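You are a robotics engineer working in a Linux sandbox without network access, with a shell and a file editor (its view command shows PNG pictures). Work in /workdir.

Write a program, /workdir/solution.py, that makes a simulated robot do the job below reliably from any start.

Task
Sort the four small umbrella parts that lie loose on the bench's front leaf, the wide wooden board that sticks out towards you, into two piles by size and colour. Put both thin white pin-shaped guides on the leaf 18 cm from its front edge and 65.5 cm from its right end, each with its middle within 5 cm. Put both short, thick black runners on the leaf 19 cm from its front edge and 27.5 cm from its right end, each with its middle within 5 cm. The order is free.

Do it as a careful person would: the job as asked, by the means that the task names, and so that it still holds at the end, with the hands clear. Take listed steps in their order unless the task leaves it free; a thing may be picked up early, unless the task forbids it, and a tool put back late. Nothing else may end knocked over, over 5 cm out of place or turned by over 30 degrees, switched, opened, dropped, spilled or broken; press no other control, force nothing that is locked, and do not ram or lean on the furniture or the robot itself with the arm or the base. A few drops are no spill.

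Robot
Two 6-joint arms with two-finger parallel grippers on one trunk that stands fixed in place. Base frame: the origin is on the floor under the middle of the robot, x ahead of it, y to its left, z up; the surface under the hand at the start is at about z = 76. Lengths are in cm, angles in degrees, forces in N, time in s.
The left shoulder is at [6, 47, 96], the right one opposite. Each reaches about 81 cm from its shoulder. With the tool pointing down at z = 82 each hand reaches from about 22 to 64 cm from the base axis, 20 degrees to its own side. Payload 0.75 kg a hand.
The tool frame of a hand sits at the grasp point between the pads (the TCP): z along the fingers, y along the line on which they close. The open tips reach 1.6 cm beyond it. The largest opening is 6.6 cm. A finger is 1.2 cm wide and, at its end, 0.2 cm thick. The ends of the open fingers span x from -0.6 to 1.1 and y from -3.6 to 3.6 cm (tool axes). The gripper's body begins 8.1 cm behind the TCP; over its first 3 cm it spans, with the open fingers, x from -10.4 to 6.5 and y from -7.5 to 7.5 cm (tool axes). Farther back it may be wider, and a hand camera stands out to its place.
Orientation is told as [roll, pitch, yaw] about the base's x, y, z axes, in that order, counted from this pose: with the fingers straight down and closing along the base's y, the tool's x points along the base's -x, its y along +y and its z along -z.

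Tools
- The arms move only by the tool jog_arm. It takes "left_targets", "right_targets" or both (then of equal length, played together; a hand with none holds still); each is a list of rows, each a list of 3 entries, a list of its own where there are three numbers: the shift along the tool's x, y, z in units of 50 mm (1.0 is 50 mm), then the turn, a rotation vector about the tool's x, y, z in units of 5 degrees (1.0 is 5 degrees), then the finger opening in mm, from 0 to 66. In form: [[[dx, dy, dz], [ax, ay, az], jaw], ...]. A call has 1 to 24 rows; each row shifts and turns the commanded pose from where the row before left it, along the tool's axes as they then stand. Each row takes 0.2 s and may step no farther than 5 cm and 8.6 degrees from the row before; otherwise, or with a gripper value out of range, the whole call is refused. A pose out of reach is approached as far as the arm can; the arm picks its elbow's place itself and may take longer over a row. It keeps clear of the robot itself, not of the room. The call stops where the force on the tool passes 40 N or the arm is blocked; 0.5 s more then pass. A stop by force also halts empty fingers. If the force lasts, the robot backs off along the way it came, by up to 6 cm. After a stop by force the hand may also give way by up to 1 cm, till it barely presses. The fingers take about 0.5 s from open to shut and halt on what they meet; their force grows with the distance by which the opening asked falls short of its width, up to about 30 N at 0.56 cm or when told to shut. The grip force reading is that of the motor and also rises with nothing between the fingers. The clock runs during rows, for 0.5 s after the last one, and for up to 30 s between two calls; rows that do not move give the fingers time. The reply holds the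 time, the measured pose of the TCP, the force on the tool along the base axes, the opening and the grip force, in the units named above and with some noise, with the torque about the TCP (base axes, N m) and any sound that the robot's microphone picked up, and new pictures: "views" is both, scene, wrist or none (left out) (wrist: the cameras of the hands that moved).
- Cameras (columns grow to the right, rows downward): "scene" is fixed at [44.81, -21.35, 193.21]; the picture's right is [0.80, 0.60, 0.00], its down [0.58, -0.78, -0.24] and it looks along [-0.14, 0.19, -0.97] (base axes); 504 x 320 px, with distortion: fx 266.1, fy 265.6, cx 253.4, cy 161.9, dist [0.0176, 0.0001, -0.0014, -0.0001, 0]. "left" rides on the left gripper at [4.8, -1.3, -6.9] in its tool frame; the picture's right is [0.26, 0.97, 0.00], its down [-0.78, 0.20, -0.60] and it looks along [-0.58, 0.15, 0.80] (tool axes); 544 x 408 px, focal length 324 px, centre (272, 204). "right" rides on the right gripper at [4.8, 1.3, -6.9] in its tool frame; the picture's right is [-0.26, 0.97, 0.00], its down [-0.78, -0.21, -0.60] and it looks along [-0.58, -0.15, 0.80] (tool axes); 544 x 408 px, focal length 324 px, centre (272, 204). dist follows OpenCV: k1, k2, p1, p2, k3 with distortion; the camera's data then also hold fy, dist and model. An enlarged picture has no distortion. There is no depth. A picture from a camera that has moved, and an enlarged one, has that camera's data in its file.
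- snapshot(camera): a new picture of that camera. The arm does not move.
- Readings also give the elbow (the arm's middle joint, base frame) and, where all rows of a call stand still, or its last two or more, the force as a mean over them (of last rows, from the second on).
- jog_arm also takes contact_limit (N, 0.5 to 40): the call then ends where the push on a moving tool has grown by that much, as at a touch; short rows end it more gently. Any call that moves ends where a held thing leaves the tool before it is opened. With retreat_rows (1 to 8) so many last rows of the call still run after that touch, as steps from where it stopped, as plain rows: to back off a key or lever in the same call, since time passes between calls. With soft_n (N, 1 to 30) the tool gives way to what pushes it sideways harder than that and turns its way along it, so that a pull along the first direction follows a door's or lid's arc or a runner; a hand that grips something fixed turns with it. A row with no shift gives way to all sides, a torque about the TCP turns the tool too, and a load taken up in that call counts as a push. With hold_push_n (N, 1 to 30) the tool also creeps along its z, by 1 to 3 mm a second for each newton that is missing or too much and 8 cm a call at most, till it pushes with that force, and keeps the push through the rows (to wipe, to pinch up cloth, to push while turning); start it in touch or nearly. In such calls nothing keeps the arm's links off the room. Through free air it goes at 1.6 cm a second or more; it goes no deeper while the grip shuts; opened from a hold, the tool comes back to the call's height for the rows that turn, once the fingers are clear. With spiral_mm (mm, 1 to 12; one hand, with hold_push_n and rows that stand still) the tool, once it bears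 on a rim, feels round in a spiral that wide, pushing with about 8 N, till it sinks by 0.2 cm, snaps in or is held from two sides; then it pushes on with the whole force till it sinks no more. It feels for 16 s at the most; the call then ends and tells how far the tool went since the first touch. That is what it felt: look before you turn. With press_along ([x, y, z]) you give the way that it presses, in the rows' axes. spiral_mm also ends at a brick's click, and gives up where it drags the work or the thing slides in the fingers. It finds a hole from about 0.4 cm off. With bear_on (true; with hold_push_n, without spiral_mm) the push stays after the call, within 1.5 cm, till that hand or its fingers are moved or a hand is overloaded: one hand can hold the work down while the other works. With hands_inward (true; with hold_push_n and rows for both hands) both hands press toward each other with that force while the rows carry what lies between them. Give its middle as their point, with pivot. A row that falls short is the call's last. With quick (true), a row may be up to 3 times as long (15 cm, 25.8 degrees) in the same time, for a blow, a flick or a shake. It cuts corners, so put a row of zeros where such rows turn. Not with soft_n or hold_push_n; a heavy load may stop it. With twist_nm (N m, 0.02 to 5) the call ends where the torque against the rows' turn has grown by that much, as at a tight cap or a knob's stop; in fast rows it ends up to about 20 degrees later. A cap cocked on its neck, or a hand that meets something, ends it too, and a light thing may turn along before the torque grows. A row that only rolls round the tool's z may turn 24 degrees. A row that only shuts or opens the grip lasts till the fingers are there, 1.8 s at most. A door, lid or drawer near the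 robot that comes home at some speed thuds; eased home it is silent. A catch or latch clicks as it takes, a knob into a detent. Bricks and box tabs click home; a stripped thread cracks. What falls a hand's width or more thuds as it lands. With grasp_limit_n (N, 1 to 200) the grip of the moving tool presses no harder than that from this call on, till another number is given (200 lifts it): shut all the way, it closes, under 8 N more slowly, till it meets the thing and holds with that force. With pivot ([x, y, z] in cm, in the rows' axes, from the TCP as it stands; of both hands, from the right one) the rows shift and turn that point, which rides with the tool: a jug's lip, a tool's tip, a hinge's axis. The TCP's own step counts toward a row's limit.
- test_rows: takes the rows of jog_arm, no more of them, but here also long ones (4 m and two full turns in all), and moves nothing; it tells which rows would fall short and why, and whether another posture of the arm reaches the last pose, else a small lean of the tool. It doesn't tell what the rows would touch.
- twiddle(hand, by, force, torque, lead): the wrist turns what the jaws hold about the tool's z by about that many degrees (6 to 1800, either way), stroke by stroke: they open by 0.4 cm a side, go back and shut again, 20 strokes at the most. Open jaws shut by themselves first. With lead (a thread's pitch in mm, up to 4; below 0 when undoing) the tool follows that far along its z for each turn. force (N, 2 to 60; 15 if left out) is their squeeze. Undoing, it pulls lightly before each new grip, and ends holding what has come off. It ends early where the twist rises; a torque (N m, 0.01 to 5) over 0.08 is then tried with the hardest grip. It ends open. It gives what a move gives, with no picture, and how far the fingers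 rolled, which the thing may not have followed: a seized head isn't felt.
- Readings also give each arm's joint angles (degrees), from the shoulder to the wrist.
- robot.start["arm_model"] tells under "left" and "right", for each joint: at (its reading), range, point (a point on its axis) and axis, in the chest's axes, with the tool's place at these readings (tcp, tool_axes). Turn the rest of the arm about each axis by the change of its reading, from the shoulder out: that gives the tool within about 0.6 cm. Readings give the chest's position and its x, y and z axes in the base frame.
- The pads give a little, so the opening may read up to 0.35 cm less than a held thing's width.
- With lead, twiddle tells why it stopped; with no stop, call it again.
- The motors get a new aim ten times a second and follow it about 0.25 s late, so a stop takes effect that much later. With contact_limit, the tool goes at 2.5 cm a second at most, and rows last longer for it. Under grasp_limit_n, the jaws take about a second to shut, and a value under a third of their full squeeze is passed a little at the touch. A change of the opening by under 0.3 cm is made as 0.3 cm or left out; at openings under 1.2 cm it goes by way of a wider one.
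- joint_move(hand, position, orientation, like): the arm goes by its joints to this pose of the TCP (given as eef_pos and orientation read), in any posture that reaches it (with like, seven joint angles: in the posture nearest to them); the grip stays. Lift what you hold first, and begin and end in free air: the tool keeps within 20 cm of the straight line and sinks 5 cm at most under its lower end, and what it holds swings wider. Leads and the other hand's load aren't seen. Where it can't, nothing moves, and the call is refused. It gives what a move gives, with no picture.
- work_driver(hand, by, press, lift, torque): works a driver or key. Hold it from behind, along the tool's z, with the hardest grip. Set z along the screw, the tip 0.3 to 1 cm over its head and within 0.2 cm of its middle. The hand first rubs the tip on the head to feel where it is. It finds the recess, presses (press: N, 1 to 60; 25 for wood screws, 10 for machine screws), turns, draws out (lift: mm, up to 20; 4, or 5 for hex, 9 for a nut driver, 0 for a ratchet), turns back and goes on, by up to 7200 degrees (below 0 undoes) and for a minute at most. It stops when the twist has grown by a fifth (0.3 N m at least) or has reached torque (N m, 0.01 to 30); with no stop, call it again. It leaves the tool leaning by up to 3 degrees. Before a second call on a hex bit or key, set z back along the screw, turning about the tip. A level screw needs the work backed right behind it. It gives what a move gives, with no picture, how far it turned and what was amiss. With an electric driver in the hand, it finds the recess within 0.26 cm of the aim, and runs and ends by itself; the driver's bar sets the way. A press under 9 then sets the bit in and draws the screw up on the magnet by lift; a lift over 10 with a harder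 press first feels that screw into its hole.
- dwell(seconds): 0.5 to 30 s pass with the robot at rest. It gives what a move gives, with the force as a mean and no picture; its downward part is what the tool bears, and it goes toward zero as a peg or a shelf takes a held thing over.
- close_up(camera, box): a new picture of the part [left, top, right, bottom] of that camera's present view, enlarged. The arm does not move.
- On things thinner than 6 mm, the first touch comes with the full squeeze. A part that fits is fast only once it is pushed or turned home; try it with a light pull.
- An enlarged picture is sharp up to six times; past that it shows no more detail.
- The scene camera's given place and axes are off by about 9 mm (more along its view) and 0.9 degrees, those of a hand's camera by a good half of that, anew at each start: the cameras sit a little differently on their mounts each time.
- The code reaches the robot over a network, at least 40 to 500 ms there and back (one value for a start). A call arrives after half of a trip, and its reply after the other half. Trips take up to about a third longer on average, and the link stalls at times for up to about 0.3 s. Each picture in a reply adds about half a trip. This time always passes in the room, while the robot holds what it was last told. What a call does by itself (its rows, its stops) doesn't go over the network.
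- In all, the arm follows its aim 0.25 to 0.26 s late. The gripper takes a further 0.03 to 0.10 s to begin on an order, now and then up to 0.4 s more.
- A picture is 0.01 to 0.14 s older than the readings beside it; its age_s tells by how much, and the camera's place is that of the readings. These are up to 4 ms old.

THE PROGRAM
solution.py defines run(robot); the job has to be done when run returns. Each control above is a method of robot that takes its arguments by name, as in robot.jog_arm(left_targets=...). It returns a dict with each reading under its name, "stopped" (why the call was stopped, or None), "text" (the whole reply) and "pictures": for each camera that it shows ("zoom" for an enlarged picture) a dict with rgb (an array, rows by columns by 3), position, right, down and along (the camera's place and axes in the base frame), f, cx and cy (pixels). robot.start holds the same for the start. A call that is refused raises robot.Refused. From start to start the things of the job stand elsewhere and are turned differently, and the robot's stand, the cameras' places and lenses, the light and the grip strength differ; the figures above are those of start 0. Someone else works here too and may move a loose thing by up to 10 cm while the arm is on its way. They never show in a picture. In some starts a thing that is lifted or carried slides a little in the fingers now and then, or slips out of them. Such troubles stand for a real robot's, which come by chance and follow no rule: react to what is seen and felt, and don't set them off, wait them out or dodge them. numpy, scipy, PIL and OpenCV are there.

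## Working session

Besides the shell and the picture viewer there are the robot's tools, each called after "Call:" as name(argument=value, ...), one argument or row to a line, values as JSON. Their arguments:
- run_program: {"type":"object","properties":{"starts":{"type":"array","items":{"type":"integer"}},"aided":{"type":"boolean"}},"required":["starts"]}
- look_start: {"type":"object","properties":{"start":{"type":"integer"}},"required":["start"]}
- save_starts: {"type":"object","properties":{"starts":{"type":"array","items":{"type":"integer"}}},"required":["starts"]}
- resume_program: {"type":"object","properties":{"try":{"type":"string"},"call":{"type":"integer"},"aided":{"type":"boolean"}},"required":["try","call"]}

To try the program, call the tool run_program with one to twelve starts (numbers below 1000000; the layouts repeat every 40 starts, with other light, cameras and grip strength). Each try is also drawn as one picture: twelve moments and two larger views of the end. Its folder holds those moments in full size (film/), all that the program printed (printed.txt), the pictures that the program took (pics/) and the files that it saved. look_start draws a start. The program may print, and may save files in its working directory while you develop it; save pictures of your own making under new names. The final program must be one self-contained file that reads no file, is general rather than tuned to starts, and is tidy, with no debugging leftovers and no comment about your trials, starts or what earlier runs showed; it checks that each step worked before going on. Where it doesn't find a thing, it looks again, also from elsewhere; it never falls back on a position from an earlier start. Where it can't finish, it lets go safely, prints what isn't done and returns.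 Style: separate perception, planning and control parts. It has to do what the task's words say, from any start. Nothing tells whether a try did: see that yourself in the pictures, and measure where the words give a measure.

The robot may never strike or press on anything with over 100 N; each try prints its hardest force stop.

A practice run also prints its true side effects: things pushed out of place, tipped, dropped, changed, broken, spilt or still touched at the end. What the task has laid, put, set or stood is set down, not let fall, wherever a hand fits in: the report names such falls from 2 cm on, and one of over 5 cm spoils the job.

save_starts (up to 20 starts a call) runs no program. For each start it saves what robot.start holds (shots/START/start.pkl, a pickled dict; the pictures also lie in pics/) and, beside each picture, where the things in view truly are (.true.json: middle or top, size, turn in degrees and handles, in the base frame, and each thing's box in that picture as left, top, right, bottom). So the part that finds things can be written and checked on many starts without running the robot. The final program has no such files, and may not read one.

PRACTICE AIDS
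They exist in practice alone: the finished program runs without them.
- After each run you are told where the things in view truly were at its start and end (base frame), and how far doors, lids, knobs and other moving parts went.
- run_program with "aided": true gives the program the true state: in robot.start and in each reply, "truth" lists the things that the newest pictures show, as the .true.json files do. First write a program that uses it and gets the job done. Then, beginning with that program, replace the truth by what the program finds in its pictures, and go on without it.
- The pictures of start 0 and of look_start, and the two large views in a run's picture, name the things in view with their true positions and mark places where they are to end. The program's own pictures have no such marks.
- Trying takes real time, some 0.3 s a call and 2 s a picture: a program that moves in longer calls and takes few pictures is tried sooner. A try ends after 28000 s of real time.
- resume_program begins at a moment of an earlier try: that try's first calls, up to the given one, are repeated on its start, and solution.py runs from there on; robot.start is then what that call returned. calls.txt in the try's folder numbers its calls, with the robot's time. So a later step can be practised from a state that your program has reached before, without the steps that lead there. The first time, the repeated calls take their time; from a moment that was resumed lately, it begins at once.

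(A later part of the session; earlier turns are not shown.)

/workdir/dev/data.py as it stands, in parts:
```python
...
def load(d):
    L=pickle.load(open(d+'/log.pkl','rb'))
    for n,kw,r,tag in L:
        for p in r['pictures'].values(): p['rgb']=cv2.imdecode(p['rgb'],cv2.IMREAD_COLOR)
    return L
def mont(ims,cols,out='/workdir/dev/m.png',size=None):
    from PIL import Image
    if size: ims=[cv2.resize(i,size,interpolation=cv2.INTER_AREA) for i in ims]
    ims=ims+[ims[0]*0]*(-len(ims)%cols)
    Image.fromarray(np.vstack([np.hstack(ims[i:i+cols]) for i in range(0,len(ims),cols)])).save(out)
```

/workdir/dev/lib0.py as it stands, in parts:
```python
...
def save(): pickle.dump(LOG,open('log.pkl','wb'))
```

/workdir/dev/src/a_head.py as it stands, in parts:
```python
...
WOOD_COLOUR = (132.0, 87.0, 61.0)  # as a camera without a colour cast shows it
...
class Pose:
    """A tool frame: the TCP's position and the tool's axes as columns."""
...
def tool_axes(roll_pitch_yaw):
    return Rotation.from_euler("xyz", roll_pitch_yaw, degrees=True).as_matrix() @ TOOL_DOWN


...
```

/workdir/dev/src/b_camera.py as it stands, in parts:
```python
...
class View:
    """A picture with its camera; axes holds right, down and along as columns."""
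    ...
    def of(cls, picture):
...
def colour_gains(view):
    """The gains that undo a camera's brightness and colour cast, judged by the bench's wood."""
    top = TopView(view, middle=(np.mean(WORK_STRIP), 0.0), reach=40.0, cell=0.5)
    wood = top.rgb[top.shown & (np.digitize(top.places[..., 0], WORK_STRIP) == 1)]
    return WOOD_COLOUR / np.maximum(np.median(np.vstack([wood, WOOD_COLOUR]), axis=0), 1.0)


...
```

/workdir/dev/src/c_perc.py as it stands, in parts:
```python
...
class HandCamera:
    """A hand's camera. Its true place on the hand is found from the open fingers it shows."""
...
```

```bash
cd /workdir/dev; cat src/e_ctrl.py src/f_job.py
```

```text
# ======================================================================================
# Control
# ======================================================================================

JOINTS = [0, 1, 3, 4, 5, 6]  # the readings that belong to real joints
FAST, STEADY, SLOW = 3.0, 1.6, 0.6  # cm a row, on average
MAX_ROWS, MAX_ROW_SHIFT, MAX_ROW_TURN = 24, 4.9, 8.4
CLOSING_PUSH, OPENING_PUSH = 16.0, 2.5  # on the bench while the fingers move, as read, in N
TRAVEL_Z = BENCH_Z + 12.0
EARLY_TOUCH = 1.3  # a hand that comes to rest this much too high is not on the bench


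class Kinematics:
    """Joint angles to tool pose and back, from the robot's own arm model."""

    def __init__(self, model, chest):
        self.angles = np.array(model["at"], float)[JOINTS]
        self.points = chest.to_base(model["point"])[JOINTS]
        self.axes = (np.array(model["axis"]) @ chest.axes.T)[JOINTS]
        axes = Rotation.from_matrix(chest.axes @ np.transpose(model["tool_axes"])).as_matrix()
        self.tool = Pose(chest.to_base(model["tcp"]), axes)
        self.shoulder = self.points[1]

    def _chain(self, angles):
        turn, shift, axes, points = np.eye(3), np.zeros(3), [], []
        steps = rotation(self.axes * (angles - self.angles)[:, None])
        for axis, point, step in zip(self.axes, self.points, steps):
            axes.append(turn @ axis)
            points.append(turn @ point + shift)
            turn, shift = turn @ step, shift + turn @ (point - step @ point)
        pose = Pose(turn @ self.tool.position + shift, turn @ self.tool.axes)
        return pose, np.array(axes), np.array(points)

    def pose(self, angles):
        return self._chain(angles)[0]

    def solve(self, goal, near):
        """The joint angles for a pose, in the posture of the given ones."""
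        angles = np.array(near, float)
        for _ in range(30):
            pose, axes, points = self._chain(angles)
            error = np.append(goal.position - pose.position,
                              rotation_vector(goal.axes @ pose.axes.T))
            if np.abs(error).max() < 0.002:
                return angles
            jacobian = np.hstack([np.radians(np.cross(axes, pose.position - points)), axes]).T
            step = np.linalg.lstsq(jacobian, error, rcond=1e-4)[0]
            angles += step * min(1.0, 8.0 / np.abs(step).max())
        raise Setback("a pose is out of reach")


class Arm:
    """One arm, moved along straight lines with its joints' friction made up for.

    A joint only moves once its command leads it by a certain angle. The command is
    therefore kept as the wanted joint angles plus a lead, which swings to the edge of
    the friction band in whichever way the joint has to go.
    """

    def __init__(self, robot, side):
        self.robot, self.side = robot, side
        start = robot.start
        chest = Pose(np.array(start["chest position"]), np.transpose(start["chest axes"]))
        self.kinematics = Kinematics(start["arm_model"][side], chest)
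        self.shoulder = self.kinematics.shoulder
        self._read(start)
        self.wanted = self.angles
        self.lead = np.array([0.0, -0.4, -0.4, 0.0, 0.0, 0.0])
        self.jaw = WIDE_OPEN

    def _read(self, reply):
        self.pose = Pose(np.array(reply[f"{self.side}_eef_pos"], float),
                         tool_axes(reply[f"{self.side}_orientation"]))
        self.opening = reply[f"{self.side}_opening"]
        self.push = reply[f"{self.side}_force"][2]
        self.angles = np.array(reply[f"{self.side}_joint angles"], float)[JOINTS]

    def _friction_band(self, pose):
        """The leads at which the joints slip; the shoulder's grow with its load."""
        extra_reach = distance(pose.position[:2], self.shoulder[:2]) - 50.0
        low = np.array([-0.17, -2.1 - 0.038 * extra_reach, -1.0, -0.15, -0.27, -0.17])
        high = np.array([0.17, 0.33 - 0.012 * extra_reach, 0.0, 0.15, 0.35, 0.17])
        return low, high

    def _rows(self, begin, end):
        """Rows of jog_arm that take the commanded pose from one pose to another."""
        turn = rotation_vector(begin.axes.T @ end.axes)
        shift = end.position - begin.position
        count = 1 + int(max(np.linalg.norm(shift) / MAX_ROW_SHIFT,
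                            np.linalg.norm(turn) / MAX_ROW_TURN))
        return [[(shift @ begin.towards(end, index / count).axes / count / 5.0).tolist(),
                 (turn / count / 5.0).tolist(), 10.0 * self.jaw] for index in range(count)]

    def _still_row(self, jaw):
        return [[0.0, 0.0, 0.0], [0.0, 0.0, 0.0], 10.0 * float(np.clip(jaw, 0.0, WIDE_OPEN))]

    def _play(self, rows, picture=False):
        """Run the rows and return the last reply; a stop is a setback."""
        for first in range(0, len(rows), MAX_ROWS):
            arguments = {f"{self.side}_targets": rows[first:first + MAX_ROWS]}
            if picture and first + MAX_ROWS >= len(rows):
                arguments["views"] = "wrist"
            try:
                reply = self.robot.jog_arm(**arguments)
                self._read(reply)
                trouble = reply["stopped"]
            except self.robot.Refused as refusal:
                trouble = f"refused: {refusal}"
            if trouble:
                self.wanted, self.lead = self.angles, np.zeros(6)
                raise Setback(f"the {self.side} arm stopped ({trouble})")
        return reply

    def _line(self, goal, pace):
        """Rows for a straight move that sets off and arrives gently."""
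        begin = self.kinematics.pose(self.wanted)
        turn = np.linalg.norm(rotation_vector(goal.axes @ begin.axes.T))
        count = 2 + int(max(distance(begin.position, goal.position) / pace, turn / 5.0))
        wanted, lead, rows = self.wanted, self.lead, []
        command = self.kinematics.pose(wanted + lead)
        for share in (1 - np.cos(np.linspace(0, np.pi, count + 1)[1:])) / 2:
            pose = begin.towards(goal, share)
            angles = self.kinematics.solve(pose, wanted)
            lead = np.clip(lead + 20.0 * (angles - wanted), *self._friction_band(pose))
            wanted, previous, command = angles, command, self.kinematics.pose(angles + lead)
            rows += self._rows(previous, command)
        self.wanted, self.lead = wanted, lead
        return rows

    def move(self, goal, pace=FAST, jaw=None, picture=False):
        """Move through free air; with picture, return what the hand camera then sees."""
        if stretch(self.shoulder, goal) > FULL_REACH:
            raise Setback("a pose is out of reach")
        self.jaw = self.jaw if jaw is None else jaw
        rows = self._line(goal, pace) + [self._still_row(self.jaw)] * (3 if picture else 1)
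        reply = self._play(rows, picture)
        # A slipping joint that ends off its aim shows that its friction band lies elsewhere.
        low, high = self._friction_band(goal)
        slipping = np.isclose(self.lead, low, atol=0.02) | np.isclose(self.lead, high, atol=0.02)
        self.lead = self.lead + np.where(slipping, 0.2, 1.0) * (self.wanted - self.angles)
        self.wanted = self.angles
        return reply["pictures"][self.side] if picture else None

    def move_exactly(self, goal, pace=STEADY, jaw=None, tolerance=0.2):
        for _ in range(3):
            self.move(goal, pace, jaw)
            if distance(self.pose.position[:2], goal.position[:2]) < tolerance:
                return

    def lower(self, goal, till_touch):
        """Go down to a pose, or from there on till the hand bears lightly on something.

        The joints are soft, so a few millimetres past the touch make a few newtons.
        Returns how far above the pose the hand came to rest.
        """
        self._play(self._line(goal, SLOW) + [self._still_row(self.jaw)])
        for depth in np.arange(0.3, 2.0, 0.3) if till_touch else ():
            height = self.pose.position[2]
            if height - goal.position[2] + depth > 1.1:
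                break
            self._play(self._line(goal.raised(-depth), SLOW))
            if height - self.pose.position[2] < 0.1:
                break
        self.lead, self.wanted = self.lead + self.wanted - self.angles, self.angles
        return self.pose.position[2] - goal.position[2]

    def ease(self, push):
        """Slacken the command till the hand bears down no harder than about this."""
        if self.push <= push:
            return
        slack = np.mean(self._friction_band(self.pose), axis=0)
        lead = slack + push / self.push * (self.lead - slack)
        rows = self._rows(self.kinematics.pose(self.wanted + self.lead),
                          self.kinematics.pose(self.angles + lead))
        self.wanted, self.lead = self.angles, lead
        self._play(rows)

    def set_jaw(self, jaw):
        """Open or shut the fingers slowly, with the arm at rest."""
        count = 1 + int(abs(jaw - self.opening) / 0.6)
        steps = np.linspace(self.opening, jaw, count + 1)[1:]
        self.jaw = jaw
        self._play([self._still_row(step) for step in [*steps, jaw]])


class SceneCamera:
    """The fixed camera over the bench."""
    CLOSE_UP_CELL = 0.08  # cm of bench to a pixel

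    def __init__(self, robot):
        self.robot = robot
        self.whole = View.of(robot.start["pictures"]["scene"])
        self.gains = colour_gains(self.whole)

    def look(self):
        self.whole = View.of(self.robot.snapshot(camera="scene")["pictures"]["scene"])
        self.gains = colour_gains(self.whole)
        return self.whole.balanced(self.gains)

    def close_up(self, xy):
        """An enlarged view of a place, and the place in the middle of that view."""
        whole, point = self.whole, np.append(xy, BENCH_Z)
        cell = distance(point, whole.position) / whole.focal[0]
        size = np.round(whole.size / np.clip(cell / self.CLOSE_UP_CELL, 1.5, 6.0))
        corner = np.clip(np.round(whole.project(point) - size / 2), 0, whole.size - size)
        box = [int(value) for value in (*corner, *(corner + size))]
        view = View.of(self.robot.close_up(camera="scene", box=box)["pictures"]["zoom"])
        ray = view.axes @ np.append((view.size / 2 - view.centre) / view.focal, 1.0)
        middle = view.position + ray * (BENCH_Z - view.position[2]) / ray[2]
        return view.balanced(self.gains), middle[:2]


class Hand:
    """An arm with its camera: looks, picks up, sets down and gets out of the way."""

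    def __init__(self, robot, side):
        self.arm = Arm(robot, side)
        self.camera = HandCamera(robot.start["pictures"][side], self.arm.pose)
        self.grasp = None

    def _check_hold(self, when):
        least, greatest = self.grasp.widths
        if not least < self.arm.opening < greatest:
            raise Setback(f"the {self.grasp.part.kind} is not between the fingers {when}")

    def look(self, pose, pace=FAST):
        picture = self.arm.move(pose, pace, jaw=WIDE_OPEN, picture=True)
        return self.camera.view(picture, self.arm.pose)

    def pick_up(self, grasp):
        """Take hold of the part; returns how far above the planned pose the hand is."""
        arm, lies = self.arm, not grasp.part.stands
        arm.move_exactly(grasp.entry(), jaw=grasp.opening)
        if arm.lower(grasp.touching(grasp.opening), till_touch=lies) > EARLY_TOUCH:
            raise Setback(f"the fingers met something above the {grasp.part.kind}")
        if abs(grasp.roll) > 6:
            # A rolled hand's lower fingertip leaves the bench as it closes.
            arm.ease(CLOSING_PUSH)
            arm.set_jaw(grasp.widths[1] + 0.3)
            arm.lower(arm.pose, till_touch=True)
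        arm.ease(CLOSING_PUSH)
        self.grasp = grasp
        arm.set_jaw(0.0)
        self._check_hold("after closing")
        return arm.pose.position[2] - grasp.pose().position[2]

    def carry(self, pose, height):
        """Lift the part and bring it this high over a pose."""
        self.arm.move(self.arm.pose.raised(height), STEADY)
        self._check_hold("after lifting")
        self.arm.move_exactly(pose.raised(height))
        self._check_hold("after carrying")

    def set_down(self, pose, height):
        """Lower the part till it bears on the bench, and let go."""
        arm = self.arm
        if arm.lower(pose, till_touch=True) > EARLY_TOUCH + 0.5:
            back = direction(heading_of(self.grasp.part.xy - pose.position[:2]))
            arm.move(pose.raised(height), STEADY)
            arm.move(Pose(pose.position + np.append(5.0 * back, height), pose.axes), STEADY)
            raise Setback("something lies where the part was to go")
        self._let_go()

    def _let_go(self):
        self.arm.ease(OPENING_PUSH)
        self.arm.set_jaw(self.grasp.opening)
        self.grasp = None

    def withdraw(self, aside=0.0):
        """Put down what is still held, rise clear of the parts and park."""
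        arm, parked = self.arm, parking_pose(self.arm.shoulder, aside)
        if self.grasp is not None and arm.opening > self.grasp.widths[0]:
            height = arm.pose.position[2] - self.grasp.pose().position[2]
            arm.lower(arm.pose.raised(-height), till_touch=True)
            self._let_go()
        self.grasp = None
        if arm.pose.position[2] < TRAVEL_Z - 1.0:
            inward = direction(heading_of(arm.shoulder - arm.pose.position))
            clear = np.append(arm.pose.position[:2] + 1.5 * inward, TRAVEL_Z)
            arm.move(Pose(clear, arm.pose.axes), STEADY)
        if distance(arm.pose.position, parked.position) > 2.0:
            arm.move(parked, jaw=WIDE_OPEN)


# ======================================================================================
# The job, round by round
# ======================================================================================

MAX_ROUNDS = 24
PARKING_PLACES = (0.0, 25.0)  # how far aside the arms wait, look by look
LOOKS = ((Grasp.far_look, FAST), (Grasp.near_look, STEADY))


class Job:
    """Surveys the leaf and moves one part a round, till a survey shows all in place."""

    def __init__(self, robot):
        self.hands = {side: Hand(robot, side) for side in ("left", "right")}
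        self.shoulders = {side: hand.arm.shoulder for side, hand in self.hands.items()}
        self.scene = SceneCamera(robot)
        self.scene_leaf = self.layout = None  # as the scene camera sees them
        self.offset = np.zeros(2)  # from there to where the arms find things
        self.offset_known = False
        self.end_by_hand = None  # a point on the leaf's right end, if only a hand can see it
        self.hints = []  # where parts are likely to be

    @property
    def leaf(self):
        if self.end_by_hand is None:
            return self.scene_leaf
        return self.scene_leaf.ending_at(self.end_by_hand - self.offset)

    def clear_hands(self, aside=0.0):
        for hand in self.hands.values():
            hand.withdraw(aside)

    def measure_leaf(self):
        for aside in PARKING_PLACES:
            self.clear_hands(aside)
            leaf = find_leaf(self.scene.look())
            if leaf is not None and leaf.end_shows:
                break
        if leaf is None:
            raise Setback("the leaf's front edge was not found")
        self.end_by_hand = None if leaf.end_shows else self.seek_right_end(leaf)
        self.scene_leaf = leaf

    def seek_right_end(self, leaf):
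        """Follow the leaf with the right hand's camera from where the scene picture ends."""
        hand = self.hands["right"]
        for beyond in range(0, 41, 8):
            place = leaf.place(LEAF_DEPTH / 2, -beyond)
            for lookout, pace in LOOKS:
                stance = None if place is None else plan_lookout(hand.arm.shoulder, place)
                if stance is None:
                    break
                view = hand.look(lookout(stance), pace)
                place = Wood(TopView(view, place, reach=14.0, cell=0.1)).right_end(leaf)
                if place is not None and lookout is Grasp.near_look:
                    return place
        raise Setback("the leaf's right end was not found")

    def survey(self):
        """Look over the leaf from above till all parts have been seen."""
        layout, views = Layout(self.leaf, []), []
        for place in places_to_search(self.leaf, self.hints):
            if not layout.missing():
                break
            covered = any(view.shows(place, 4.5) for view in views)
            if not covered and self.scene.whole.shows(place, 4.5):
                view, middle = self.scene.close_up(place)
                views.append(view)
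                seen = parts_from_above(view, middle, self.leaf)
                layout = layout.including(seen, same_within=0.8)
        return layout

    def search_by_hand(self, layout):
        """Look with the hand cameras for the parts that don't show from above."""
        views = []
        for place in np.array(places_to_search(self.leaf, self.hints)) + self.offset:
            if not layout.missing():
                break
            side, other = ("left", "right") if place[1] > 0 else ("right", "left")
            stance = plan_lookout(self.shoulders[side], place)
            if stance is None or any(distance(place, middle) < 9.0 and view.shows(place, 1.0)
                                     for view, middle in views):
                continue
            self.hands[other].withdraw()
            view = self.hands[side].look(stance.far_look())
            views.append((view, place))
            seen = parts_from_hand(view, place, 11.0, self.leaf.shifted(self.offset))
            wanted = [part.shifted(-self.offset) for part in seen if part.kind in layout.missing()]
            layout = layout.including(layout.sure().strangers(wanted, 2.5), same_within=2.5)
        self.clear_hands()
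        return layout

    def approach(self, errand, style, wary):
        """Bring a hand over its part, looking twice on the way; returns grasp and obstacles.

        If wary, any sign that things have moved since the survey is a setback.
        """
        hand, layout = self.hands[errand.side], self.layout.shifted(self.offset)
        expected = layout.parts[errand.index]

        def plan(part, layout, strangers, like):
            obstacles = layout.obstacles(errand.index, strangers)
            goal = layout.leaf.place(*errand.place)
            grasp = plan_grasp(hand.arm.shoulder, part, goal, obstacles, style, like)
            if grasp is None:
                raise Setback(f"the {part.kind} is out of the {errand.side} hand's reach")
            return grasp, obstacles

        grasp, obstacles = plan(expected, layout, [], None)
        sightings, within = [], 3.5 if self.offset_known else 7.0
        for lookout, pace in LOOKS:
            view = hand.look(lookout(grasp), pace)
            seen = parts_from_hand(view, grasp.part.xy, within + 5.0, layout.leaf)
            found = recognise(grasp.part, layout.parts, seen, within)
            if found is None:
                raise Setback(f"the {expected.kind} is not where it was seen")
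            sightings.append(Sighting(found, view.position, hand.arm.pose.position))
            part, within = triangulate(sightings), 2.5
            shift = part.xy - expected.xy
            layout = self.layout.shifted(self.offset + shift)
            strangers = layout.strangers([other.shifted(part.xy - found.xy) for other in seen], 2.0)
            displaced = self.offset_known and len(sightings) > 1 and np.linalg.norm(shift) > 2.0
            if wary and (strangers or displaced):
                raise Setback("things are not where they were seen")
            grasp, obstacles = plan(part, layout, strangers, grasp)
        self.offset, self.offset_known = self.offset + shift, True
        return grasp, obstacles

    def run_errand(self, errand, style, wary):
        hand = self.hands[errand.side]
        grasp, obstacles = self.approach(errand, style, wary)
        middle = self.leaf.place(*errand.place) + self.offset
        release = plan_release(hand.arm.shoulder, grasp, middle, errand, obstacles)
        if release is None:
            raise Setback(f"the place for the {grasp.part.kind} is out of reach")
        height = plan_carry_height(grasp, release, obstacles)
        pose = release.pose().raised(hand.pick_up(grasp))
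        hand.carry(pose, height)
        hand.set_down(pose, height)
        self.hints[errand.index] = release.part.xy - self.offset
        hand.arm.move(release.entry(), SLOW)

    def take_stock(self):
        """Find the parts anew, with the hands parked; returns whether any has moved."""
        if self.leaf is None:
            self.measure_leaf()
        self.clear_hands()
        before, self.layout = self.layout, self.survey()
        if self.layout.missing() and not self.layout.sure().misplaced():
            self.layout = self.search_by_hand(self.layout)
        older_hints = self.hints if self.layout.missing() else []
        self.hints = [part.xy for part in self.layout.parts] + older_hints
        return before is None or bool(before.strangers(self.layout.parts, within=0.8))

    def play_round(self, setbacks):
        """Take stock and move one part; False if there is none left to move."""
        changed = self.take_stock()
        if not changed:
            # Nothing has moved, so a hand that missed its part was misled by the offset.
            self.offset, self.offset_known = np.clip(self.offset, -2.5, 2.5), False
        errands = [plan_errand(self.shoulders, self.layout.shifted(self.offset), index)
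                   for index in self.layout.misplaced()]
        errands = [errand for errand in errands if errand is not None]
        if errands:
            style = STYLES[setbacks % len(STYLES)]
            self.run_errand(errands[setbacks // len(STYLES) % len(errands)], style, wary=changed)
        return bool(errands)

    def work(self):
        setbacks = 0
        for _ in range(MAX_ROUNDS):
            try:
                if not self.play_round(setbacks):
                    return
                setbacks = 0
            except Setback as setback:
                setbacks += 1
                print(f"Looking again: {setback}.")
        self.give_up()

    def give_up(self):
        """Put down what is held, park and see how things are left."""
        for _ in range(3):
            try:
                self.clear_hands()
                self.layout = None if self.leaf is None else self.survey()
                return
            except Setback as setback:
                print(f"While letting go: {setback}.")

    def report(self):
        if self.layout is None:
            print("Not done: the leaf was not found, so no part has been sorted.")
            return
        for index, part in enumerate(self.layout.parts):
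            state = "Not done" if index in self.layout.misplaced() else "Done"
            print(f"{state}: a {part.kind} is {self.layout.way_left(part):.1f} cm from its place.")
        for kind in self.layout.missing(LIKELY_SCORE):
            print(f"Not done: not every {kind} was found.")


def run(robot):
    job = Job(robot)
    job.work()
    job.report()
```

```bash
cd /workdir/dev; cat data.py lib.py; cat ../runs/024_start30/pics/000_scene.json; echo; python - <<'E'
from PIL import Image
ims=[Image.open('../runs/024_start30/pics/'+n).convert('RGB') for n in ('000_scene.png','004_scene.png','007_scene.png','000_left.png','000_right.png')]
W=Image.new('RGB',(1512,480*2+408))
W.paste(ims[0].resize((756,480)),(0,0));W.paste(ims[1].resize((756,480)),(756,0));W.paste(ims[2].resize((756,480)),(0,480))
W.paste(ims[3],(0,960));W.paste(ims[4],(756,960))
W.save('m.png')
E
```

```text
import pickle,glob,cv2,numpy as np
def load(d):
    L=pickle.load(open(d+'/log.pkl','rb'))
    for n,kw,r,tag in L:
        for p in r['pictures'].values(): p['rgb']=cv2.imdecode(p['rgb'],cv2.IMREAD_COLOR)
    return L
def mont(ims,cols,out='/workdir/dev/m.png',size=None):
    from PIL import Image
    if size: ims=[cv2.resize(i,size,interpolation=cv2.INTER_AREA) for i in ims]
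    ims=ims+[ims[0]*0]*(-len(ims)%cols)
    Image.fromarray(np.vstack([np.hstack(ims[i:i+cols]) for i in range(0,len(ims),cols)])).save(out)
import os
_d=os.path.dirname(os.path.abspath(__file__))
exec(compile(''.join(open(_d+'/src/'+f).read() for f in('a_head.py','b_camera.py','c_perc.py','d_plan.py','e_ctrl.py')),'all','exec'))
from data import *
import time,sys
np.set_printoptions(precision=2,suppress=True,linewidth=170)
cv2.setNumThreads(1)
def V(e): return View.of({**e['pic'],'rgb':cv2.imdecode(e['pic']['rgb'],1)})
def tparts(e): return [Part(GUIDE if 'guide' in t['name'] else RUNNER,np.array(t['centre'][:2]),None if t['centre'][2]>77.4 else t['yaw']) for t in e['truth'] if 'guide' in t['name'] or 'runner' in t['name']]
def draw(v,parts,col=(0,255,0),im=None,ratios=None):
    im=v.rgb.copy() if im is None else im
    for i,p in enumerate(parts):
        sh=0 if ratios is None else (ratios[i]-1)*(p.middle-v.position)
        for c in p.cylinders():
            cv2.polylines(im,[cv2.convexHull(np.round(v.project(c+sh)*16).astype('i4'))],True,col,1,cv2.LINE_AA,4)
        u=v.project(p.middle).astype(int); cv2.putText(im,'%.2f'%p.score,(int(u[0])+15,int(u[1])-10),0,.5,col)
    return im
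{"position": [60.29, 63.24, 198.84], "right": [0.0485, 0.9988, 0.0], "down": [0.9885, -0.048, -0.1431], "along": [-0.1429, 0.0069, -0.9897], "f": 302.7, "cx": 253.4, "cy": 161.9, "fy": 302.2, "dist": [0.0176, 0.0001, -0.0014, -0.0001, 0], "model": "radial", "age_s": 0.081}
```

View /workdir/dev/m.png

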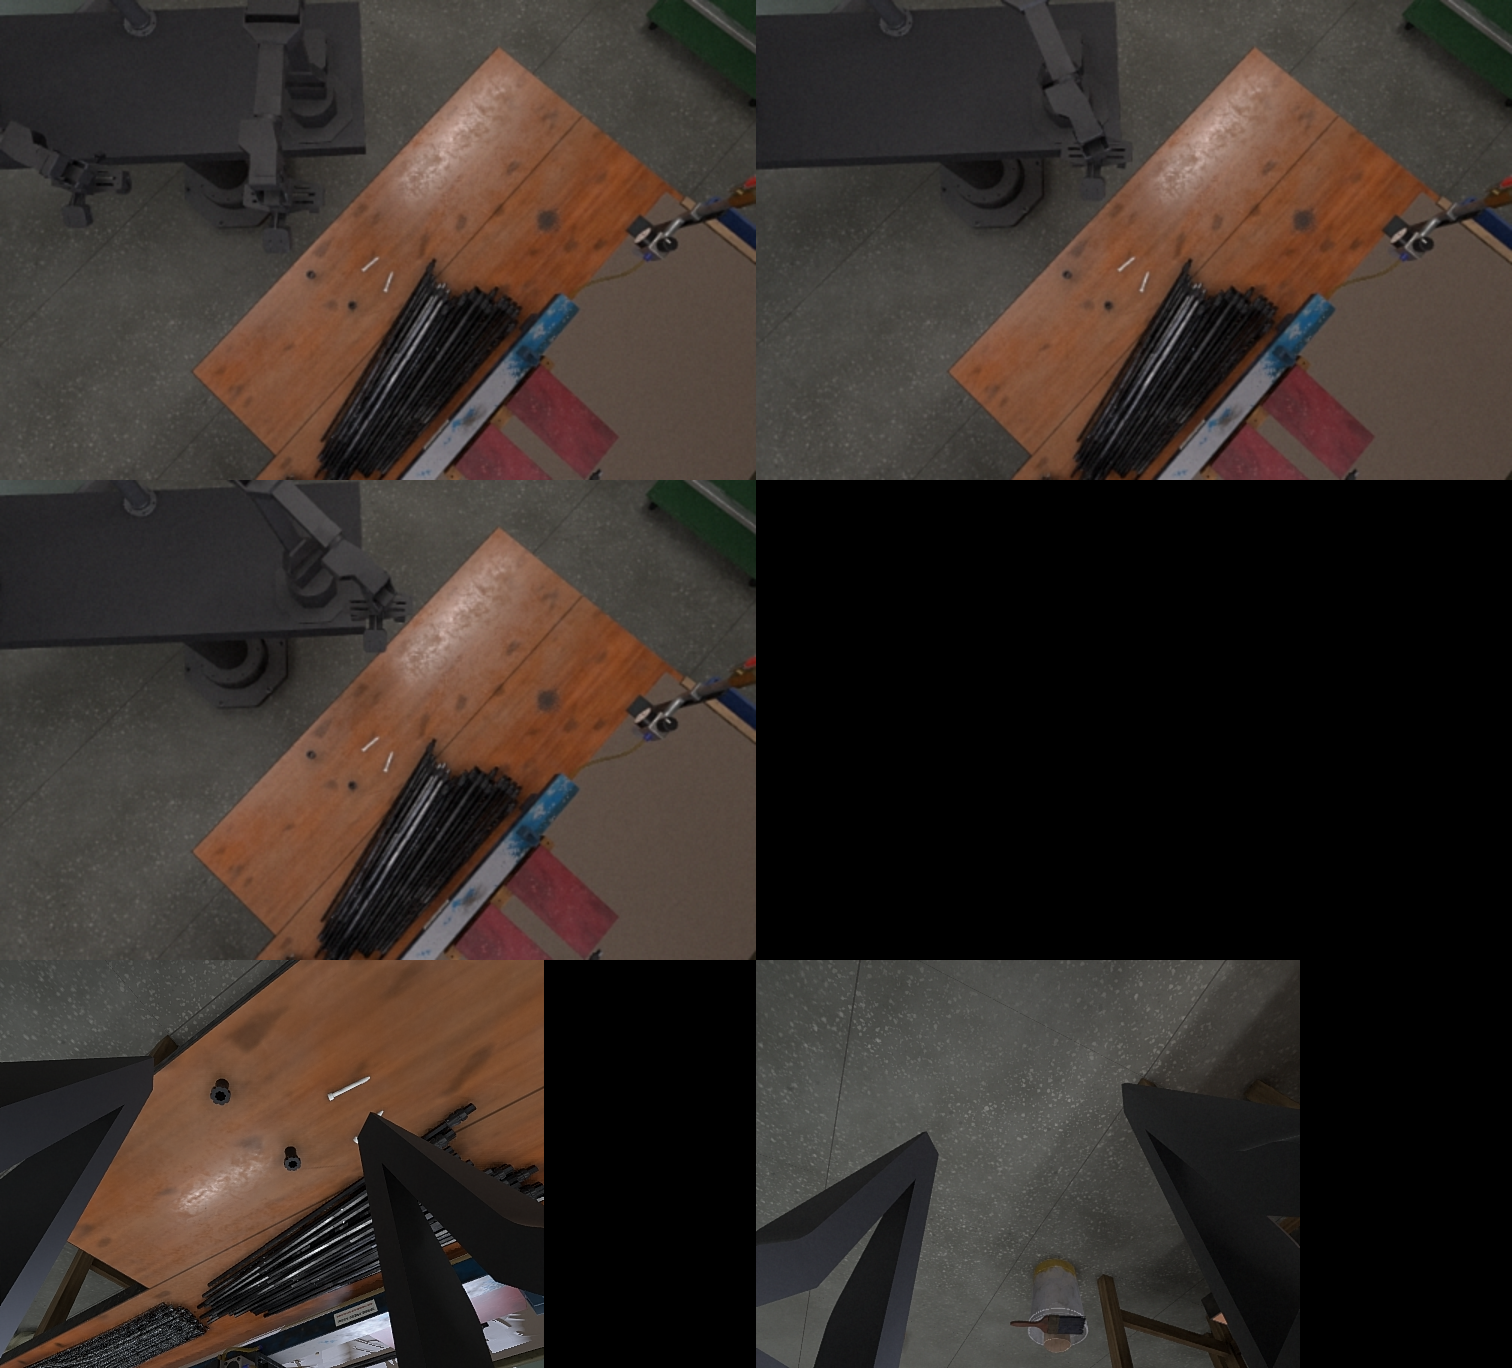

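Call:
save_starts(
  starts=[30,70,110,150,190,230,270,310,350,390],
)

```text
shots/30: start.pkl, pics/000_scene.true.json, pics/000_right.true.json, pics/000_left.true.json
shots/70: start.pkl, pics/000_scene.true.json, pics/000_right.true.json, pics/000_left.true.json
shots/110: start.pkl, pics/000_scene.true.json, pics/000_right.true.json, pics/000_left.true.json
shots/150: start.pkl, pics/000_scene.true.json, pics/000_right.true.json, pics/000_left.true.json
shots/190: start.pkl, pics/000_scene.true.json, pics/000_right.true.json, pics/000_left.true.json
shots/230: start.pkl, pics/000_scene.true.json, pics/000_right.true.json, pics/000_left.true.json
shots/270: start.pkl, pics/000_scene.true.json, pics/000_right.true.json, pics/000_left.true.json
shots/310: start.pkl, pics/000_scene.true.json, pics/000_right.true.json, pics/000_left.true.json
shots/350: start.pkl, pics/000_scene.true.json, pics/000_right.true.json, pics/000_left.true.json
shots/390: start.pkl, pics/000_scene.true.json, pics/000_right.true.json, pics/000_left.true.json
```

Call:
save_starts(
  starts=[20,21,22,23,24,25,26,27,28,29,31,32,33,34,35,36,37,38,39,430],
)

```text
shots/20: start.pkl, pics/000_scene.true.json, pics/000_right.true.json, pics/000_left.true.json
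shots/21: start.pkl, pics/000_scene.true.json, pics/000_right.true.json, pics/000_left.true.json
shots/22: start.pkl, pics/000_scene.true.json, pics/000_right.true.json, pics/000_left.true.json
shots/23: start.pkl, pics/000_scene.true.json, pics/000_right.true.json, pics/000_left.true.json
shots/24: start.pkl, pics/000_scene.true.json, pics/000_right.true.json, pics/000_left.true.json
shots/25: start.pkl, pics/000_scene.true.json, pics/000_right.true.json, pics/000_left.true.json
shots/26: start.pkl, pics/000_scene.true.json, pics/000_right.true.json, pics/000_left.true.json
shots/27: start.pkl, pics/000_scene.true.json, pics/000_right.true.json, pics/000_left.true.json
shots/28: start.pkl, pics/000_scene.true.json, pics/000_right.true.json, pics/000_left.true.json
shots/29: start.pkl, pics/000_scene.true.json, pics/000_right.true.json, pics/000_left.true.json
shots/31: start.pkl, pics/000_scene.true.json, pics/000_right.true.json, pics/000_left.true.json
shots/32: start.pkl, pics/000_scene.true.json, pics/000_right.true.json, pics/000_left.true.json
shots/33: start.pkl, pics/000_scene.true.json, pics/000_right.true.json, pics/000_left.true.json
shots/34: start.pkl, pics/000_scene.true.json, pics/000_right.true.json, pics/000_left.true.json
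shots/35: start.pkl, pics/000_scene.true.json, pics/000_right.true.json, pics/000_left.true.json
shots/36: start.pkl, pics/000_scene.true.json, pics/000_right.true.json, pics/000_left.true.json
shots/37: start.pkl, pics/000_scene.true.json, pics/000_right.true.json, pics/000_left.true.json
shots/38: start.pkl, pics/000_scene.true.json, pics/000_right.true.json, pics/000_left.true.json
shots/39: start.pkl, pics/000_scene.true.json, pics/000_right.true.json, pics/000_left.true.json
shots/430: start.pkl, pics/000_scene.true.json, pics/000_right.true.json, pics/000_left.true.json
```

```bash
cd /workdir/dev; cat ev11.py; echo ------; cat ev10.py; echo -----; python - <<'E'
import json,pickle,numpy as np
for s in list(range(40))+[70,110,150]:
    T=json.load(open(f'../shots/{s}/pics/000_scene.true.json'))
    st=pickle.load(open(f'../shots/{s}/start.pkl','rb'))
    if s==30: print(json.dumps(T)[:3000])
E
```

```text
from lib import *
import json
from multiprocessing import Pool
ids=sorted(int(os.path.basename(d)) for d in glob.glob('../shots/*'))
def f(s):
    st=pickle.load(open(f'../shots/{s}/start.pkl','rb')); v=View.of(st['pictures']['scene']); g=colour_gains(v); v=v.balanced(g)
    T=[json.load(open(f)) for f in sum([glob.glob(f'../shots/{s%40+40*k}/pics/*.true.json') for k in range(5)],[])]; T=sum([t if isinstance(t,list) else t['things'] for t in T],[])
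    t=[t for t in T if 'leaf' in t['name']][0]; c=np.array((t.get('top') or t.get('centre'))[:2])
    leaf=find_leaf(v)
    if leaf is None: return [s,0,99,99,*g]
    return [s,leaf.end_shows,distance(leaf.pile(GUIDE),c+[4,3]),distance(leaf.pile(RUNNER),c+[5,-35]),*g]
R=np.array(Pool(8).map(f,ids)); print(len(R),np.percentile(R[:,2:],[0,50,95,100],axis=0)); print(R[(R[:,1]==0)|(R[:,2:4].max(1)>3.5)])
------
from lib import *
import json
for d in sorted(glob.glob('../runs/0*/log.pkl')):
    L=pickle.load(open(d,'rb'))
    try: r=[l for l in L if l[0]=='snapshot' and 'scene' in l[2]['pictures']][0][2]
    except Exception: continue
    p=r['pictures']['scene']
    if np.ndim(p['rgb'])==3: continue
    v=View.of({**p,'rgb':cv2.imdecode(p['rgb'],1)}); leaf=find_leaf(v); w=Wood(TopView(v,(60,0),90,.25))
    m=leaf.measure(w._rim(0)); m2=leaf.measure(w._rim(1))
    print(d[17:-8],leaf.corner.round(1),'%.1f'%heading_of(leaf.axes[0]),leaf.end_shows,(abs(m[:,0])<.4).sum()//4,(abs(m2[:,1])<.4).sum()//4,end=' | ')
-----
{"time_s": 0.0, "things": [{"name": "white spring guide", "centre": [53.5, 65.0, 76.4], "size": [5.6, 0.8, 0.8], "yaw": 158.0, "tilt": 0, "foot_top_z": [76.0, 76.8]}, {"name": "bench front leaf", "top": [40.3, 65.8, 76.0], "size": [116.0, 25.0], "yaw": -45.0}, {"name": "black runner", "centre": [59.5, 55.1, 77.6], "size": [2.1, 2.0, 3.2], "yaw": 6.0, "tilt": 0, "foot_top_z": [76.0, 79.2], "box": [232, 201, 238, 207]}, {"name": "white spring guide", "centre": [48.4, 60.3, 76.4], "size": [5.6, 0.8, 0.8], "yaw": 128.0, "tilt": 0, "foot_top_z": [76.0, 76.8]}, {"name": "black runner", "centre": [50.8, 44.3, 77.6], "size": [2.1, 2.0, 3.2], "yaw": -7.0, "tilt": 0, "foot_top_z": [76.0, 79.2], "box": [204, 180, 211, 186]}]}
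```

```bash
cd /workdir/dev; python - <<'E'
import json,pickle,glob,numpy as np
for s in list(range(40))+[70,110,150,190]:
    T=sum([json.load(open(f))['things'] for k in ([s] if s>=20 else range(s,340,40)) for f in glob.glob(f'../shots/{k}/pics/*.true.json')],[])
    st=pickle.load(open(f'../shots/{s}/start.pkl','rb'))
    L=[t for t in T if 'leaf' in t['name']]
    P=sorted({(t['name'][0],*t['centre'][:2]) for t in T if 'guide' in t['name'] or 'runner' in t['name']})
    print(s,L[0]['top'][:2] if L else None,L[0]['yaw'] if L else None,np.round(st['left_eef_pos']),np.round(st['right_eef_pos']),np.round(st['pictures']['scene']['position']),' '.join('%s(%.0f,%.0f)'%p for p in P))
E
python - <<'E'
import sys; sys.path.insert(0,'/workdir/dev')
from data import *
from PIL import Image
mont([np.array(Image.open(f'/workdir/shots/{s}/pics/000_scene.png').convert('RGB')) for s in range(70,431,40)][:9],3)
E
```

```text
0 [40.0, 13.0] -90.0 [ 34.  10. 103.] [ 37. -19.  97.] [ 45. -21. 193.] b(42,-6) b(47,-5) w(30,2) w(38,1)
1 [35.0, 18.0] -90.0 [ 32.  15. 104.] [ 39. -15.  97.] [-14.  -2. 229.] b(26,-6) b(32,-6) w(30,10) w(42,10)
2 [40.0, 18.0] -90.0 [ 33.  13. 101.] [ 32. -14. 102.] [ 69.  22. 193.] b(41,-3) b(49,-6) w(36,4) w(43,6)
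3 [35.0, 18.0] -90.0 [37. 20. 97.] [ 33. -14. 104.] [ 11.  10. 199.] b(26,-2) b(37,-1) w(33,6) w(40,6)
4 [40.0, 13.0] -90.0 [ 35.   7. 102.] [ 41. -20.  97.] [ 65.  34. 192.] b(33,-14) b(37,-14) w(32,1) w(48,1)
5 [45.0, 18.0] -90.0 [ 33.  14. 104.] [ 40. -13.  97.] [ 59.   9. 234.] b(33,-4) b(50,-1) w(41,8) w(49,6)
6 [40.0, 13.0] -90.0 [ 32.  15. 103.] [ 40. -20. 100.] [ 63.  44. 191.] b(36,-10) b(49,-14) w(32,5) w(37,7)
7 [40.0, 13.0] -90.0 [34. 10. 99.] [ 32. -15. 103.] [ 33. -18. 194.] b(42,-8) b(49,-5) w(42,5) w(47,3)
8 [35.0, 18.0] -90.0 [ 35.  23. 103.] [ 34. -10. 100.] [ 71.  20. 191.] b(39,-3) b(44,0) w(32,9) w(39,7)
9 [40.0, 13.0] -90.0 [ 32.  14. 105.] [ 38. -18.  98.] [ 61.  20. 196.] b(34,-9) b(42,-11) w(28,3) w(37,4)
10 [45.0, 18.0] -90.0 [ 33.  14. 102.] [ 28.  -7. 105.] [ 42.  14. 200.] b(36,2) b(55,-1) w(38,8) w(47,8)
11 [35.0, 18.0] -90.0 [35. 22. 98.] [ 34. -11. 103.] [ 60.  -5. 229.] b(39,-6) b(43,-2) w(27,8) w(39,7)
12 [40.0, 13.0] -90.0 [ 33.  13. 100.] [ 33. -14. 103.] [ 56.  17. 197.] b(31,-10) b(43,-10) w(34,3) w(43,2)
13 [35.0, 18.0] -90.0 [ 31.  16. 106.] [ 38. -18.  97.] [-15.  22. 190.] b(37,-6) b(44,-4) w(28,5) w(33,5)
14 [35.0, 18.0] -90.0 [ 27.  10. 106.] [ 34. -11. 102.] [ 41.  35. 233.] b(33,-9) b(45,-7) w(30,6) w(42,7)
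15 [35.0, 18.0] -90.0 [ 32.  15. 101.] [34. -9. 97.] [ 41.   9. 233.] b(36,-4) b(44,-2) w(25,8) w(43,10)
16 [40.0, 13.0] -90.0 [ 28.   7. 107.] [ 33. -13. 100.] [ 54.  -4. 196.] b(42,-10) b(48,-9) w(36,6) w(45,5)
17 [40.0, 13.0] -90.0 [ 27.  11. 107.] [ 39. -23. 102.] [ 76.  24. 190.] b(42,-10) b(47,-11) w(29,0) w(48,1)
18 [40.0, 18.0] -90.0 [ 36.  20. 100.] [ 38. -17.  98.] [ 44.  10. 200.] b(28,-4) b(47,-2) w(34,6) w(44,7)
19 [40.0, 13.0] -90.0 [ 34.   9. 103.] [ 36. -21. 105.] [ 71.  51. 224.] b(43,-10) b(50,-7) w(33,5) w(47,4)
20 [45.0, 18.0] -90.0 [ 36.  21. 100.] [ 33. -12. 101.] [ 63.   9. 196.] b(36,-4) b(46,-3) w(37,8) w(44,8)
21 [35.0, 18.0] -90.0 [ 32.  15. 104.] [ 34. -10.  99.] [-19.  26. 192.] b(24,-3) b(32,-3) w(30,9) w(41,10)
22 [35.0, 18.0] -90.0 [41. 21. 97.] [ 34. -10.  98.] [-24.  17. 227.] b(27,-4) b(36,-2) w(33,9) w(39,9)
23 [40.0, 13.0] -90.0 [ 34.  10. 104.] [ 27. -11. 107.] [ 52. -24. 191.] b(39,-11) b(45,-8) w(31,3) w(42,2)
24 [35.0, 18.0] -90.0 [ 32.  15. 102.] [ 33. -12. 102.] [ 42. -19. 229.] b(33,1) b(41,1) w(45,7)
25 [45.0, 18.0] -90.0 [ 33.  12. 101.] [ 32. -14. 105.] [ 61. -10. 194.] b(34,-8) b(42,-11) w(41,8) w(49,6)
26 [35.0, 18.0] -90.0 [ 31.  16. 107.] [ 28.  -9. 106.] [ 43.  27. 198.] b(31,-3) b(42,-1) w(35,7) w(43,6)
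27 [45.0, 18.0] -90.0 [43. 24. 99.] [ 27. -10. 106.] [ 50.   2. 198.] b(40,-3) b(47,-7) w(34,8) w(47,7)
28 [35.0, 18.0] -90.0 [ 31.  17. 105.] [ 32. -14. 101.] [ 60.  13. 195.] b(31,-1) b(38,-1) w(27,9) w(36,8)
29 [35.0, 18.0] -90.0 [36. 21. 99.] [ 28.  -7. 105.] [-15.  27. 193.] b(25,-1) b(38,1) w(31,11) w(42,9)
30 [40.3, 65.8] -45.0 [ 38.  46. 107.] [29.  1. 94.] [ 60.  63. 199.] b(51,44) b(60,55) w(48,60) w(54,65)
31 [35.0, 18.0] -90.0 [ 32.  15. 105.] [ 40. -20. 100.] [ 50.  18. 197.] b(39,-10) b(43,-7) w(30,10) w(36,8)
32 [35.0, 18.0] -90.0 [ 36.  21. 106.] [34. -9. 99.] [ -6.  -0. 193.] b(30,2) b(44,-1) w(27,10) w(41,10)
33 [40.0, 13.0] -90.0 [ 32.  14. 102.] [ 37. -19. 100.] [ 26. -14. 232.] b(40,-10) b(50,-8) w(36,1) w(46,-1)
34 [35.0, 18.0] -90.0 [ 33.  13. 105.] [ 39. -16.  97.] [ 51.   4. 196.] b(35,-2) b(40,-4) w(33,6) w(42,5)
35 [40.0, 13.0] -90.0 [33. 14. 99.] [ 37. -19.  99.] [ 98.  23. 175.] b(32,-8) b(43,-8) w(28,1) w(47,1)
36 [40.0, 13.0] -90.0 [ 34.   9. 102.] [ 36. -22.  99.] [ 69.  31. 192.] b(43,-9) b(49,-12) w(36,3) w(43,3)
37 [35.0, 18.0] -90.0 [ 27.  11. 107.] [ 27. -12. 107.] [ 55.  -3. 194.] b(30,-3) b(42,-0) w(31,4) w(36,6)
38 [40.0, 13.0] -90.0 [ 33.  12. 101.] [ 37. -19.  97.] [ 68. -10. 228.] b(38,-10) b(49,-13) w(33,3) w(45,5)
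39 [45.0, 18.0] -90.0 [38. 17. 99.] [ 34. -11. 104.] [ 67. -16. 227.] b(40,-2) b(47,-2) w(36,10) w(48,9)
70 [40.3, 65.8] -45.0 [ 35.  44. 100.] [29.  1. 94.] [ 37.  56. 204.] b(51,44) b(60,55) w(48,60) w(54,65)
110 [40.3, 65.8] -45.0 [ 41.  43. 105.] [29.  4. 94.] [ 29.  86. 199.] b(51,44) b(60,55) w(48,60) w(54,65)
150 [40.3, 65.8] -45.0 [ 34.  37. 104.] [28.  6. 94.] [ 34.  46. 204.] b(51,44) b(59,55) w(48,60) w(54,65)
190 [40.3, 65.8] -45.0 [ 38.  47. 100.] [29.  2. 94.] [ 49.  63. 202.] b(51,44) b(60,55) w(48,60) w(54,65)
```

View /workdir/dev/m.png

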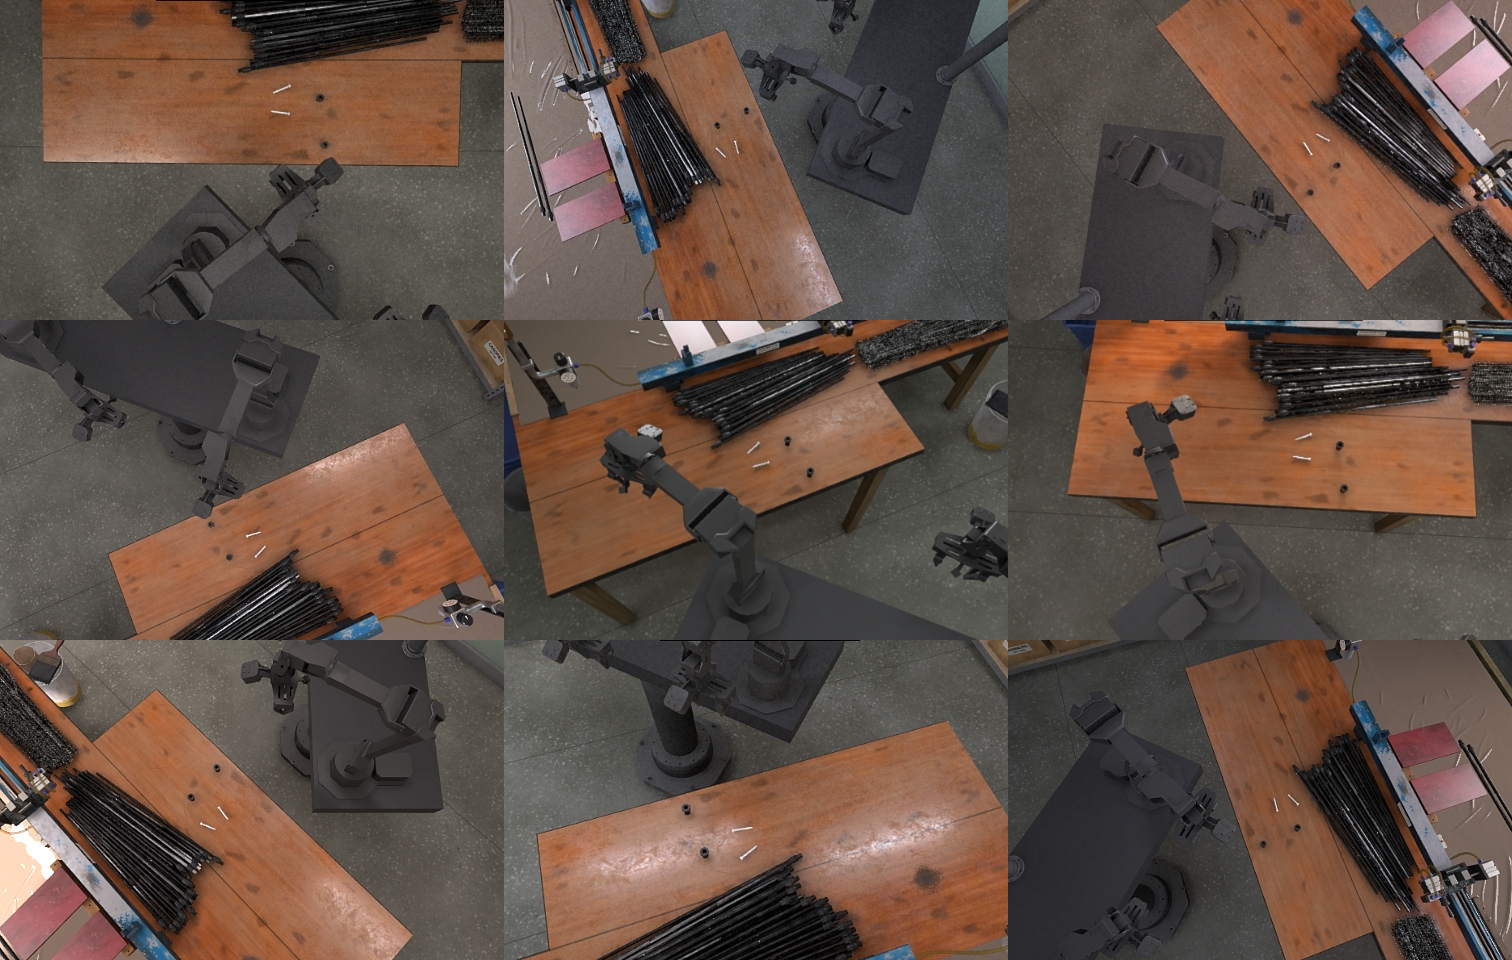

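```bash
cd /workdir/dev; cp -r src src_v2; cat > cg.py <<'E'
from lib import *
from multiprocessing import Pool
ids=sorted(int(os.path.basename(d)) for d in glob.glob('../shots/*'))
def gains2(rgb,lo=20,step=0.4):
    pixels=cv2.blur(rgb.astype(np.float32),(3,3)).reshape(-1,3)
    warmth=np.log((pixels[:,0]+5)/(pixels[:,2]+5))
    wood=warmth>np.percentile(warmth,lo)+step
    return WOOD_COLOUR/np.maximum(np.median(pixels[wood],axis=0),1) if wood.any() else np.ones(3),wood.mean()
def f(s):
    st=pickle.load(open(f'../shots/{s}/start.pkl','rb')); out=[]
    for c in('scene','left','right'):
        p=st['pictures'][c]
        if c=='scene': g=colour_gains(View.of(p))
        else: g=HandCamera(p,Pose(np.array(st[c+'_eef_pos']),tool_axes(st[c+'_orientation']))).gains
        row=[s]
        for lo,step in((10,.4),(20,.4),(15,.5)):
            g2,share=gains2(p['rgb'],lo,step); r=g2/g; row+=[share,r[1],r[0]/r[1],r[2]/r[1]]
        out.append(row)
    return out
R=np.array(Pool(8).map(f,ids)); n=R[:,0,0]%40!=30
for i,c in enumerate(('scene','left','right')):
    print(c); print(np.percentile(R[n,i,1:],[0,5,50,95,100],axis=0)); print('layout30 shares',R[~n,i,1],R[~n,i,5],R[~n,i,9])
E
nproc; time python cg.py
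```

```text
2
scene
[[0.18 0.82 0.92 0.84 0.18 0.93 0.92 0.92 0.16 0.94 0.91 0.91]
 [0.2  0.96 0.95 0.97 0.2  0.96 0.95 0.98 0.18 0.98 0.94 0.98]
 [0.29 1.03 0.98 1.02 0.28 1.03 0.98 1.02 0.25 1.04 0.97 1.02]
 [0.41 1.13 1.01 1.06 0.39 1.13 1.01 1.06 0.36 1.15 1.   1.07]
 [0.47 1.18 1.08 1.12 0.45 1.25 1.08 1.12 0.41 1.29 1.07 1.13]]
layout30 shares [0.24 0.36 0.23 0.26 0.27 0.32 0.35 0.29 0.37 0.28 0.22] [0.24 0.35 0.22 0.26 0.26 0.31 0.34 0.27 0.35 0.27 0.21] [0.22 0.34 0.2  0.25 0.25 0.28 0.33 0.24 0.28 0.26 0.2 ]
left
[[0.43 0.97 0.97 0.94 0.43 0.97 0.97 0.94 0.41 0.97 0.96 0.94]
 [0.51 0.99 0.98 0.99 0.49 0.99 0.98 0.99 0.47 0.99 0.98 0.99]
 [0.57 1.02 0.99 1.01 0.55 1.02 0.99 1.01 0.52 1.02 0.99 1.01]
 [0.64 1.07 1.   1.03 0.61 1.06 1.   1.03 0.58 1.06 1.   1.03]
 [0.68 1.14 1.02 1.05 0.64 1.14 1.02 1.04 0.62 1.15 1.02 1.04]]
layout30 shares [0.48 0.47 0.49 0.37 0.51 0.53 0.55 0.32 0.43 0.38 0.38] [0.47 0.46 0.48 0.36 0.5  0.52 0.54 0.31 0.43 0.37 0.37] [0.45 0.44 0.46 0.34 0.47 0.5  0.53 0.27 0.39 0.33 0.33]
right
[[0.37 0.98 0.98 0.97 0.36 0.98 0.98 0.97 0.33 0.98 0.98 0.97]
 [0.46 1.   0.98 0.99 0.45 1.   0.98 0.99 0.42 1.   0.98 0.99]
 [0.51 1.01 1.   1.   0.49 1.01 1.   1.   0.47 1.01 1.   1.01]
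 [0.56 1.03 1.01 1.02 0.56 1.03 1.01 1.02 0.53 1.03 1.01 1.02]
 [0.6  1.09 1.02 1.02 0.58 1.08 1.01 1.02 0.56 1.07 1.01 1.03]]
layout30 shares [0.03 0.04 0.02 0.02 0.03 0.02 0.02 0.03 0.02 0.02 0.03] [0.03 0.04 0.02 0.02 0.02 0.02 0.02 0.03 0.02 0.02 0.03] [0.02 0.03 0.02 0.02 0.02 0.02 0.02 0.02 0.02 0.02 0.02]
real	0m33.436s
user	0m56.829s
sys	0m6.936s
```

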